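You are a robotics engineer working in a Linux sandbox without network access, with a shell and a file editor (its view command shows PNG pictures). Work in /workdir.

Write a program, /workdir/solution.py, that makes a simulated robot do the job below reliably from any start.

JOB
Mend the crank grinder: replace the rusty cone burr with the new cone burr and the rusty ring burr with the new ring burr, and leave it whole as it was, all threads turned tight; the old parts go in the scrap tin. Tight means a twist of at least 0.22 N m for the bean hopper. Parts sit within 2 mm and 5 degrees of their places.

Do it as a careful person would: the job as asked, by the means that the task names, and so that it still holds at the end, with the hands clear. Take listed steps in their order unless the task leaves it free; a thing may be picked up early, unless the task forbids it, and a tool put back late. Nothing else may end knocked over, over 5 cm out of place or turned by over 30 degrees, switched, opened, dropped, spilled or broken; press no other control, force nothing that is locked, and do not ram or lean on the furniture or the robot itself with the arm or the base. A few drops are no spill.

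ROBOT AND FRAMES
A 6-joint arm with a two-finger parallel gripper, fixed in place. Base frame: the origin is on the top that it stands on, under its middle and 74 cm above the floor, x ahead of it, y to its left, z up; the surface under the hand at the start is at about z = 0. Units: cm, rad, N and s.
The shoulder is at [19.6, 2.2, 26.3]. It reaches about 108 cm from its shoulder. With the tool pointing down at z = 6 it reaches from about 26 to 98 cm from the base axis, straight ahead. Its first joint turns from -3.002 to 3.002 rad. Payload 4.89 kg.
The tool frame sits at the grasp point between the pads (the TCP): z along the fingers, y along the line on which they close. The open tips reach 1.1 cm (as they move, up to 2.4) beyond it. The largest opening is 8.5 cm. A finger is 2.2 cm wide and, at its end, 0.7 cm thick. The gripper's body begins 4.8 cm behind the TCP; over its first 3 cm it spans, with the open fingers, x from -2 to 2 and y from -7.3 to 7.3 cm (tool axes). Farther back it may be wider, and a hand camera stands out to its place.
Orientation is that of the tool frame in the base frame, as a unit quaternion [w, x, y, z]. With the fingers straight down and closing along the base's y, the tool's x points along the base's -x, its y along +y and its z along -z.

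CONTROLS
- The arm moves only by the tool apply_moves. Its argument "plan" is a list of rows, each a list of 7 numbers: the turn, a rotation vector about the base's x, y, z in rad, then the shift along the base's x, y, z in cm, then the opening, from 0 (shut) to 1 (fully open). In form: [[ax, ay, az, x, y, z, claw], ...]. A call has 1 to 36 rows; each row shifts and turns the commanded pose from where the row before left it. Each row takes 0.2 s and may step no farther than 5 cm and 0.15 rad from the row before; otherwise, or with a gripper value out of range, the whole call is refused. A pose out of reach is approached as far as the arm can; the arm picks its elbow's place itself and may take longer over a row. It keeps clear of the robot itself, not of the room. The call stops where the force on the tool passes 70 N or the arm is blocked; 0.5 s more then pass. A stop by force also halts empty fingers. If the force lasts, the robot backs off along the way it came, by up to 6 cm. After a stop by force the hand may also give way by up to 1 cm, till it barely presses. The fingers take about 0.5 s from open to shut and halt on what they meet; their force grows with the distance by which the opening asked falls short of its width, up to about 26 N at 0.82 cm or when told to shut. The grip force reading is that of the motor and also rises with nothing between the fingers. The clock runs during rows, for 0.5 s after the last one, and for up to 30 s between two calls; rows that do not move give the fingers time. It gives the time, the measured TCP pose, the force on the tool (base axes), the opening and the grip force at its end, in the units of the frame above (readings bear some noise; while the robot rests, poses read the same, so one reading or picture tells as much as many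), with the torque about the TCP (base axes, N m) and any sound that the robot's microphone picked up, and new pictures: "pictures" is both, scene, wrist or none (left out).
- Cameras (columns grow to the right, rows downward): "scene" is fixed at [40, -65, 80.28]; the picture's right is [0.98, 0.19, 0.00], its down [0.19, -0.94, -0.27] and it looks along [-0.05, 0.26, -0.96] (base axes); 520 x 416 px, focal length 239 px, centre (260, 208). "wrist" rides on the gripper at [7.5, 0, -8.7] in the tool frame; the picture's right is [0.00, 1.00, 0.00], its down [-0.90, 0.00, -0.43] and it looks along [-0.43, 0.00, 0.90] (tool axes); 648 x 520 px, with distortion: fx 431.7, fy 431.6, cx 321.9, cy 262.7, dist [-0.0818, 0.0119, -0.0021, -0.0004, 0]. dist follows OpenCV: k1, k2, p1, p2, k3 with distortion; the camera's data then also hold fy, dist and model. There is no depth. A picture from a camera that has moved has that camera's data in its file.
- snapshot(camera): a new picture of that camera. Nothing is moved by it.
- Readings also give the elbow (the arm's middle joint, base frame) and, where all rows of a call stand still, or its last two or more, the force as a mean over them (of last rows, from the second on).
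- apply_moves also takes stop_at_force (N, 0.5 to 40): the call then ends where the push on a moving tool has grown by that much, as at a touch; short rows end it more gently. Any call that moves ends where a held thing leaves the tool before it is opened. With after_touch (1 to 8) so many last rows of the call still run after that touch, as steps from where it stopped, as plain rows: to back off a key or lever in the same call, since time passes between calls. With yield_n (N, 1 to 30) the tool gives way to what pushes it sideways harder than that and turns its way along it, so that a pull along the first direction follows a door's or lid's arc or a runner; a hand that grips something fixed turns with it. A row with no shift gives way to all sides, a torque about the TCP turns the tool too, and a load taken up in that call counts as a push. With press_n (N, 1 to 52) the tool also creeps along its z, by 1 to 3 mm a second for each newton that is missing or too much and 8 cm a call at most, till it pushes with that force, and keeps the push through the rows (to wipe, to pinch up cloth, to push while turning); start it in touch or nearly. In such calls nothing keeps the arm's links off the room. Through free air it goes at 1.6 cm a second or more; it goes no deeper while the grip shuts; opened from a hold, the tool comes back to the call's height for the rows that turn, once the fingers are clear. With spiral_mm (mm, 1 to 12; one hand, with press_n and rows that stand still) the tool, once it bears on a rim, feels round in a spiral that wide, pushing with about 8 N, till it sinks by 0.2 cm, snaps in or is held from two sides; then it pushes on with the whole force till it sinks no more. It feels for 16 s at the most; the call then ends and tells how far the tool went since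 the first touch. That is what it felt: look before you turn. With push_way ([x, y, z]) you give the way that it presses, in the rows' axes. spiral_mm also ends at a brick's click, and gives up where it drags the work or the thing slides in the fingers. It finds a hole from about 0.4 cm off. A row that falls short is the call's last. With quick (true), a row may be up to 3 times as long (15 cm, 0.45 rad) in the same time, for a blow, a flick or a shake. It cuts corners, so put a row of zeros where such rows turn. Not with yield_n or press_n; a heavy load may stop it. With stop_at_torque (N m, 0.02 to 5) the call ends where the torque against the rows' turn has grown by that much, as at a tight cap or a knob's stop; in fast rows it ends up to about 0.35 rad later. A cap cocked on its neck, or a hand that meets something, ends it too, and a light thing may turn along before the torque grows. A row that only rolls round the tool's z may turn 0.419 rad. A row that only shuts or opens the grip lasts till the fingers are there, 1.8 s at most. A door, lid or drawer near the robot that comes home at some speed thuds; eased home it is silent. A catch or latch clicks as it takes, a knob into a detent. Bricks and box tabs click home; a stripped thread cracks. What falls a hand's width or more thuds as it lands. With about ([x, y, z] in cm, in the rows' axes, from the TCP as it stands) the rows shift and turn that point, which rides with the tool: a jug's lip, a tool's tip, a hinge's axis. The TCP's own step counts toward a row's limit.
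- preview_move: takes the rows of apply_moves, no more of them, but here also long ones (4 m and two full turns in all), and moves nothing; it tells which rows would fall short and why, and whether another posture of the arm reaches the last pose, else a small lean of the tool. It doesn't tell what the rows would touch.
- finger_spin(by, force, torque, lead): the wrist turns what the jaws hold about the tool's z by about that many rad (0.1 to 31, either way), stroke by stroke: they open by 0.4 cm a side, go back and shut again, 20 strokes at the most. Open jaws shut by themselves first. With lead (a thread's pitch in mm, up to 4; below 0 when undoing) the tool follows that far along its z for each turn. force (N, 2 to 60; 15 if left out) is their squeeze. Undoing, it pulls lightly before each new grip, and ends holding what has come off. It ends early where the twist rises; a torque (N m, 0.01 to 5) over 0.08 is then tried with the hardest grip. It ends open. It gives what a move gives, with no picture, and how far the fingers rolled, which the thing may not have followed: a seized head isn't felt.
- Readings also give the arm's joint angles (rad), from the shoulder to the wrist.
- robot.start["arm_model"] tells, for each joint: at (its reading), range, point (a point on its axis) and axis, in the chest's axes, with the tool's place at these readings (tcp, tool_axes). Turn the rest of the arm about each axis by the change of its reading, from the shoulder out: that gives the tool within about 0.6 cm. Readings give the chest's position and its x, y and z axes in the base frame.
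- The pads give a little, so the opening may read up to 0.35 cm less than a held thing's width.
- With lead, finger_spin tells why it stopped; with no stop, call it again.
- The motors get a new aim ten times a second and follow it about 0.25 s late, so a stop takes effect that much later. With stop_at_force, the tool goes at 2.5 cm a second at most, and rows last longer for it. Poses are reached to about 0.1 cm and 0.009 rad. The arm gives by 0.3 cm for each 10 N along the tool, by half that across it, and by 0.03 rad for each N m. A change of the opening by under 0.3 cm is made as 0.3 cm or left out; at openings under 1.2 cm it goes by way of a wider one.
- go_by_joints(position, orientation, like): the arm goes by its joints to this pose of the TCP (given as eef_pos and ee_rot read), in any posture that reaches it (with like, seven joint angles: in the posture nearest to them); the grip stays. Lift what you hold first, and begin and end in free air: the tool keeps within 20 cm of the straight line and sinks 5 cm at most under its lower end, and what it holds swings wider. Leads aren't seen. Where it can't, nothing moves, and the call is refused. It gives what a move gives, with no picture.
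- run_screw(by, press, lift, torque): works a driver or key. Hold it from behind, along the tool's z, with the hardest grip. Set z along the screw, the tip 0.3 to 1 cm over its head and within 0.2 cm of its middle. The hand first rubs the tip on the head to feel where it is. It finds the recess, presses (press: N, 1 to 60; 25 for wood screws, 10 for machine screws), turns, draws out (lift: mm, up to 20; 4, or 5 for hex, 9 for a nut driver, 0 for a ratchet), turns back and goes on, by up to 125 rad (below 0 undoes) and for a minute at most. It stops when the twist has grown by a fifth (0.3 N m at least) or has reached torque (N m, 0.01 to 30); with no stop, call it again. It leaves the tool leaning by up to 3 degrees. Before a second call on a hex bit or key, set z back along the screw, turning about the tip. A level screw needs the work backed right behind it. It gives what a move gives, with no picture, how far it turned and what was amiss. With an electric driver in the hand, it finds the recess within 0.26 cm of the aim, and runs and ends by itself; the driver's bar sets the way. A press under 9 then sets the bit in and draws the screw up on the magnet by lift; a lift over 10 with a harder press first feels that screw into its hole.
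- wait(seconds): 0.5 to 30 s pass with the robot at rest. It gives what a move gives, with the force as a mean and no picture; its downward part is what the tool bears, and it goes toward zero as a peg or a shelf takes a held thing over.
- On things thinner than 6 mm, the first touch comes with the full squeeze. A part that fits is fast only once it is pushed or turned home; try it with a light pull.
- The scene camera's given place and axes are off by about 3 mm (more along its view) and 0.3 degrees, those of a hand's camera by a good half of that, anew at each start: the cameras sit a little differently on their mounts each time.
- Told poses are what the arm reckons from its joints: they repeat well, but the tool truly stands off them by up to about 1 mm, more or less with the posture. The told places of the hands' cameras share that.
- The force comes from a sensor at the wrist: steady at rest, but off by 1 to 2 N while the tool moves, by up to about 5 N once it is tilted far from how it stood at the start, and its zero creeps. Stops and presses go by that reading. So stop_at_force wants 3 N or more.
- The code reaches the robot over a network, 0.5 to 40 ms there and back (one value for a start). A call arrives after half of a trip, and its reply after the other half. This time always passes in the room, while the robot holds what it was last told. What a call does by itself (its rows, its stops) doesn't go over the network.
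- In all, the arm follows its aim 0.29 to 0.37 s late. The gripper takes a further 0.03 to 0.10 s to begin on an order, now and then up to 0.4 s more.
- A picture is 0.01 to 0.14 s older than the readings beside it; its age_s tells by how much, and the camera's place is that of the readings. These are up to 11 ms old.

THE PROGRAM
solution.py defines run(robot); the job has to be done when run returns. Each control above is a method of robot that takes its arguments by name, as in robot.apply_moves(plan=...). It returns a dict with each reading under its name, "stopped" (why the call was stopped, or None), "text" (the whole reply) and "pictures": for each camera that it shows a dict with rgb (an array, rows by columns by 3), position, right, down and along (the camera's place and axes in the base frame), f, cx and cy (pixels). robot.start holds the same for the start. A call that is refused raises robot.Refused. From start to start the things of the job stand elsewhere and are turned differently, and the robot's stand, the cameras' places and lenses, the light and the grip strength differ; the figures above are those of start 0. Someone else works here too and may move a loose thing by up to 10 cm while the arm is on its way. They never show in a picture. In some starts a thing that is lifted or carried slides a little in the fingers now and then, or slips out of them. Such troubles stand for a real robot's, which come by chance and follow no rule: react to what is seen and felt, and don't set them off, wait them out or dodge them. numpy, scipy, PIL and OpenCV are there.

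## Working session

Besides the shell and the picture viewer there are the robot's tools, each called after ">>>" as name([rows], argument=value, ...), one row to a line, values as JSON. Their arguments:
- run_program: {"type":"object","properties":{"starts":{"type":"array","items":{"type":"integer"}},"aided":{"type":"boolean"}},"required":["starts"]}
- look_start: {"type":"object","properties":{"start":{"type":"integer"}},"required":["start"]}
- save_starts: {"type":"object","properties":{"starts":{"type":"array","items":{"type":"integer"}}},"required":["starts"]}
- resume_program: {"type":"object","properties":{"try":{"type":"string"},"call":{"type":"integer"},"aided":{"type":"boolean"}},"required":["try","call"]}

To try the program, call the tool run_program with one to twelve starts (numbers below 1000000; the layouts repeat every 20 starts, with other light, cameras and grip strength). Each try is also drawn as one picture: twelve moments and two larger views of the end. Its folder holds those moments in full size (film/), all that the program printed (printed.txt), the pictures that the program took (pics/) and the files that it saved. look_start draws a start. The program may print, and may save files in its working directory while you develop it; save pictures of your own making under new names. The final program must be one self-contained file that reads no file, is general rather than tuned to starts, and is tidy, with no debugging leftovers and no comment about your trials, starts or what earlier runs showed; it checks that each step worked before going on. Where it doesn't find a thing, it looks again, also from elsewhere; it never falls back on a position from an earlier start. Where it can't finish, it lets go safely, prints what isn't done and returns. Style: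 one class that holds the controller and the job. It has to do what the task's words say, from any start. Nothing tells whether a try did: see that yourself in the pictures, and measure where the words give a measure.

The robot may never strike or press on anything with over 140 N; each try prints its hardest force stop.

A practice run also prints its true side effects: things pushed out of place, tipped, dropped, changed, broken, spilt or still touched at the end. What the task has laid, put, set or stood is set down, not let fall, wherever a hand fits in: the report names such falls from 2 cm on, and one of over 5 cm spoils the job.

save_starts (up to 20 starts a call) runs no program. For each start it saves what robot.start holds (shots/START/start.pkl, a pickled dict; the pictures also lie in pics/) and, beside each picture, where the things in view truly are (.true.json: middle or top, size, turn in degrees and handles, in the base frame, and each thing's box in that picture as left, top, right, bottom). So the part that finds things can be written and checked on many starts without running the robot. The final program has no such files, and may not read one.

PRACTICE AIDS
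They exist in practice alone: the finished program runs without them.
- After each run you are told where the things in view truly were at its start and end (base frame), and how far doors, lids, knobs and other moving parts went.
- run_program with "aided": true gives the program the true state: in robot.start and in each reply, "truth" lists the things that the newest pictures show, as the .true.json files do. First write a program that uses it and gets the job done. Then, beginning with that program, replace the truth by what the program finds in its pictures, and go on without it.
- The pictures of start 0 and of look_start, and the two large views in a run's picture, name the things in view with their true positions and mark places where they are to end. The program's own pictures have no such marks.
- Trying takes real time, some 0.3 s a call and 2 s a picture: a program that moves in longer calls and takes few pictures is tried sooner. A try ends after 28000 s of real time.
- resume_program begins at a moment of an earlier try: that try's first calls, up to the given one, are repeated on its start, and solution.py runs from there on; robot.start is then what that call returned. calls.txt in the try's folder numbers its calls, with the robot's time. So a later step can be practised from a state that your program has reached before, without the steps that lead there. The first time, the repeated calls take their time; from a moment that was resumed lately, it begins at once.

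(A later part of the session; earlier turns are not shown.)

View /workdir/view/end_075.png

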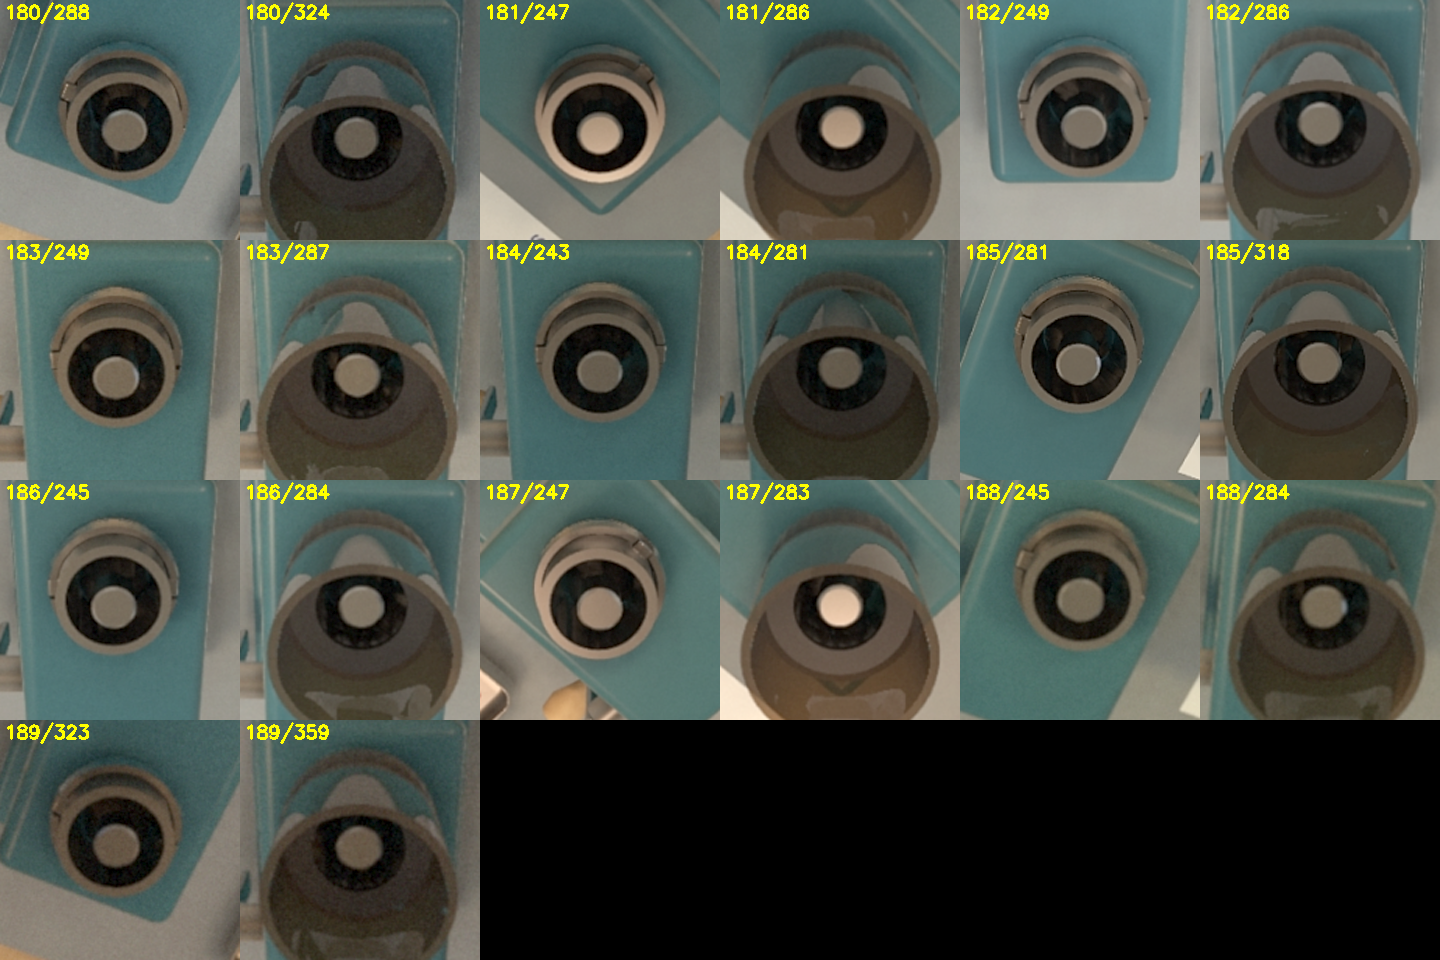

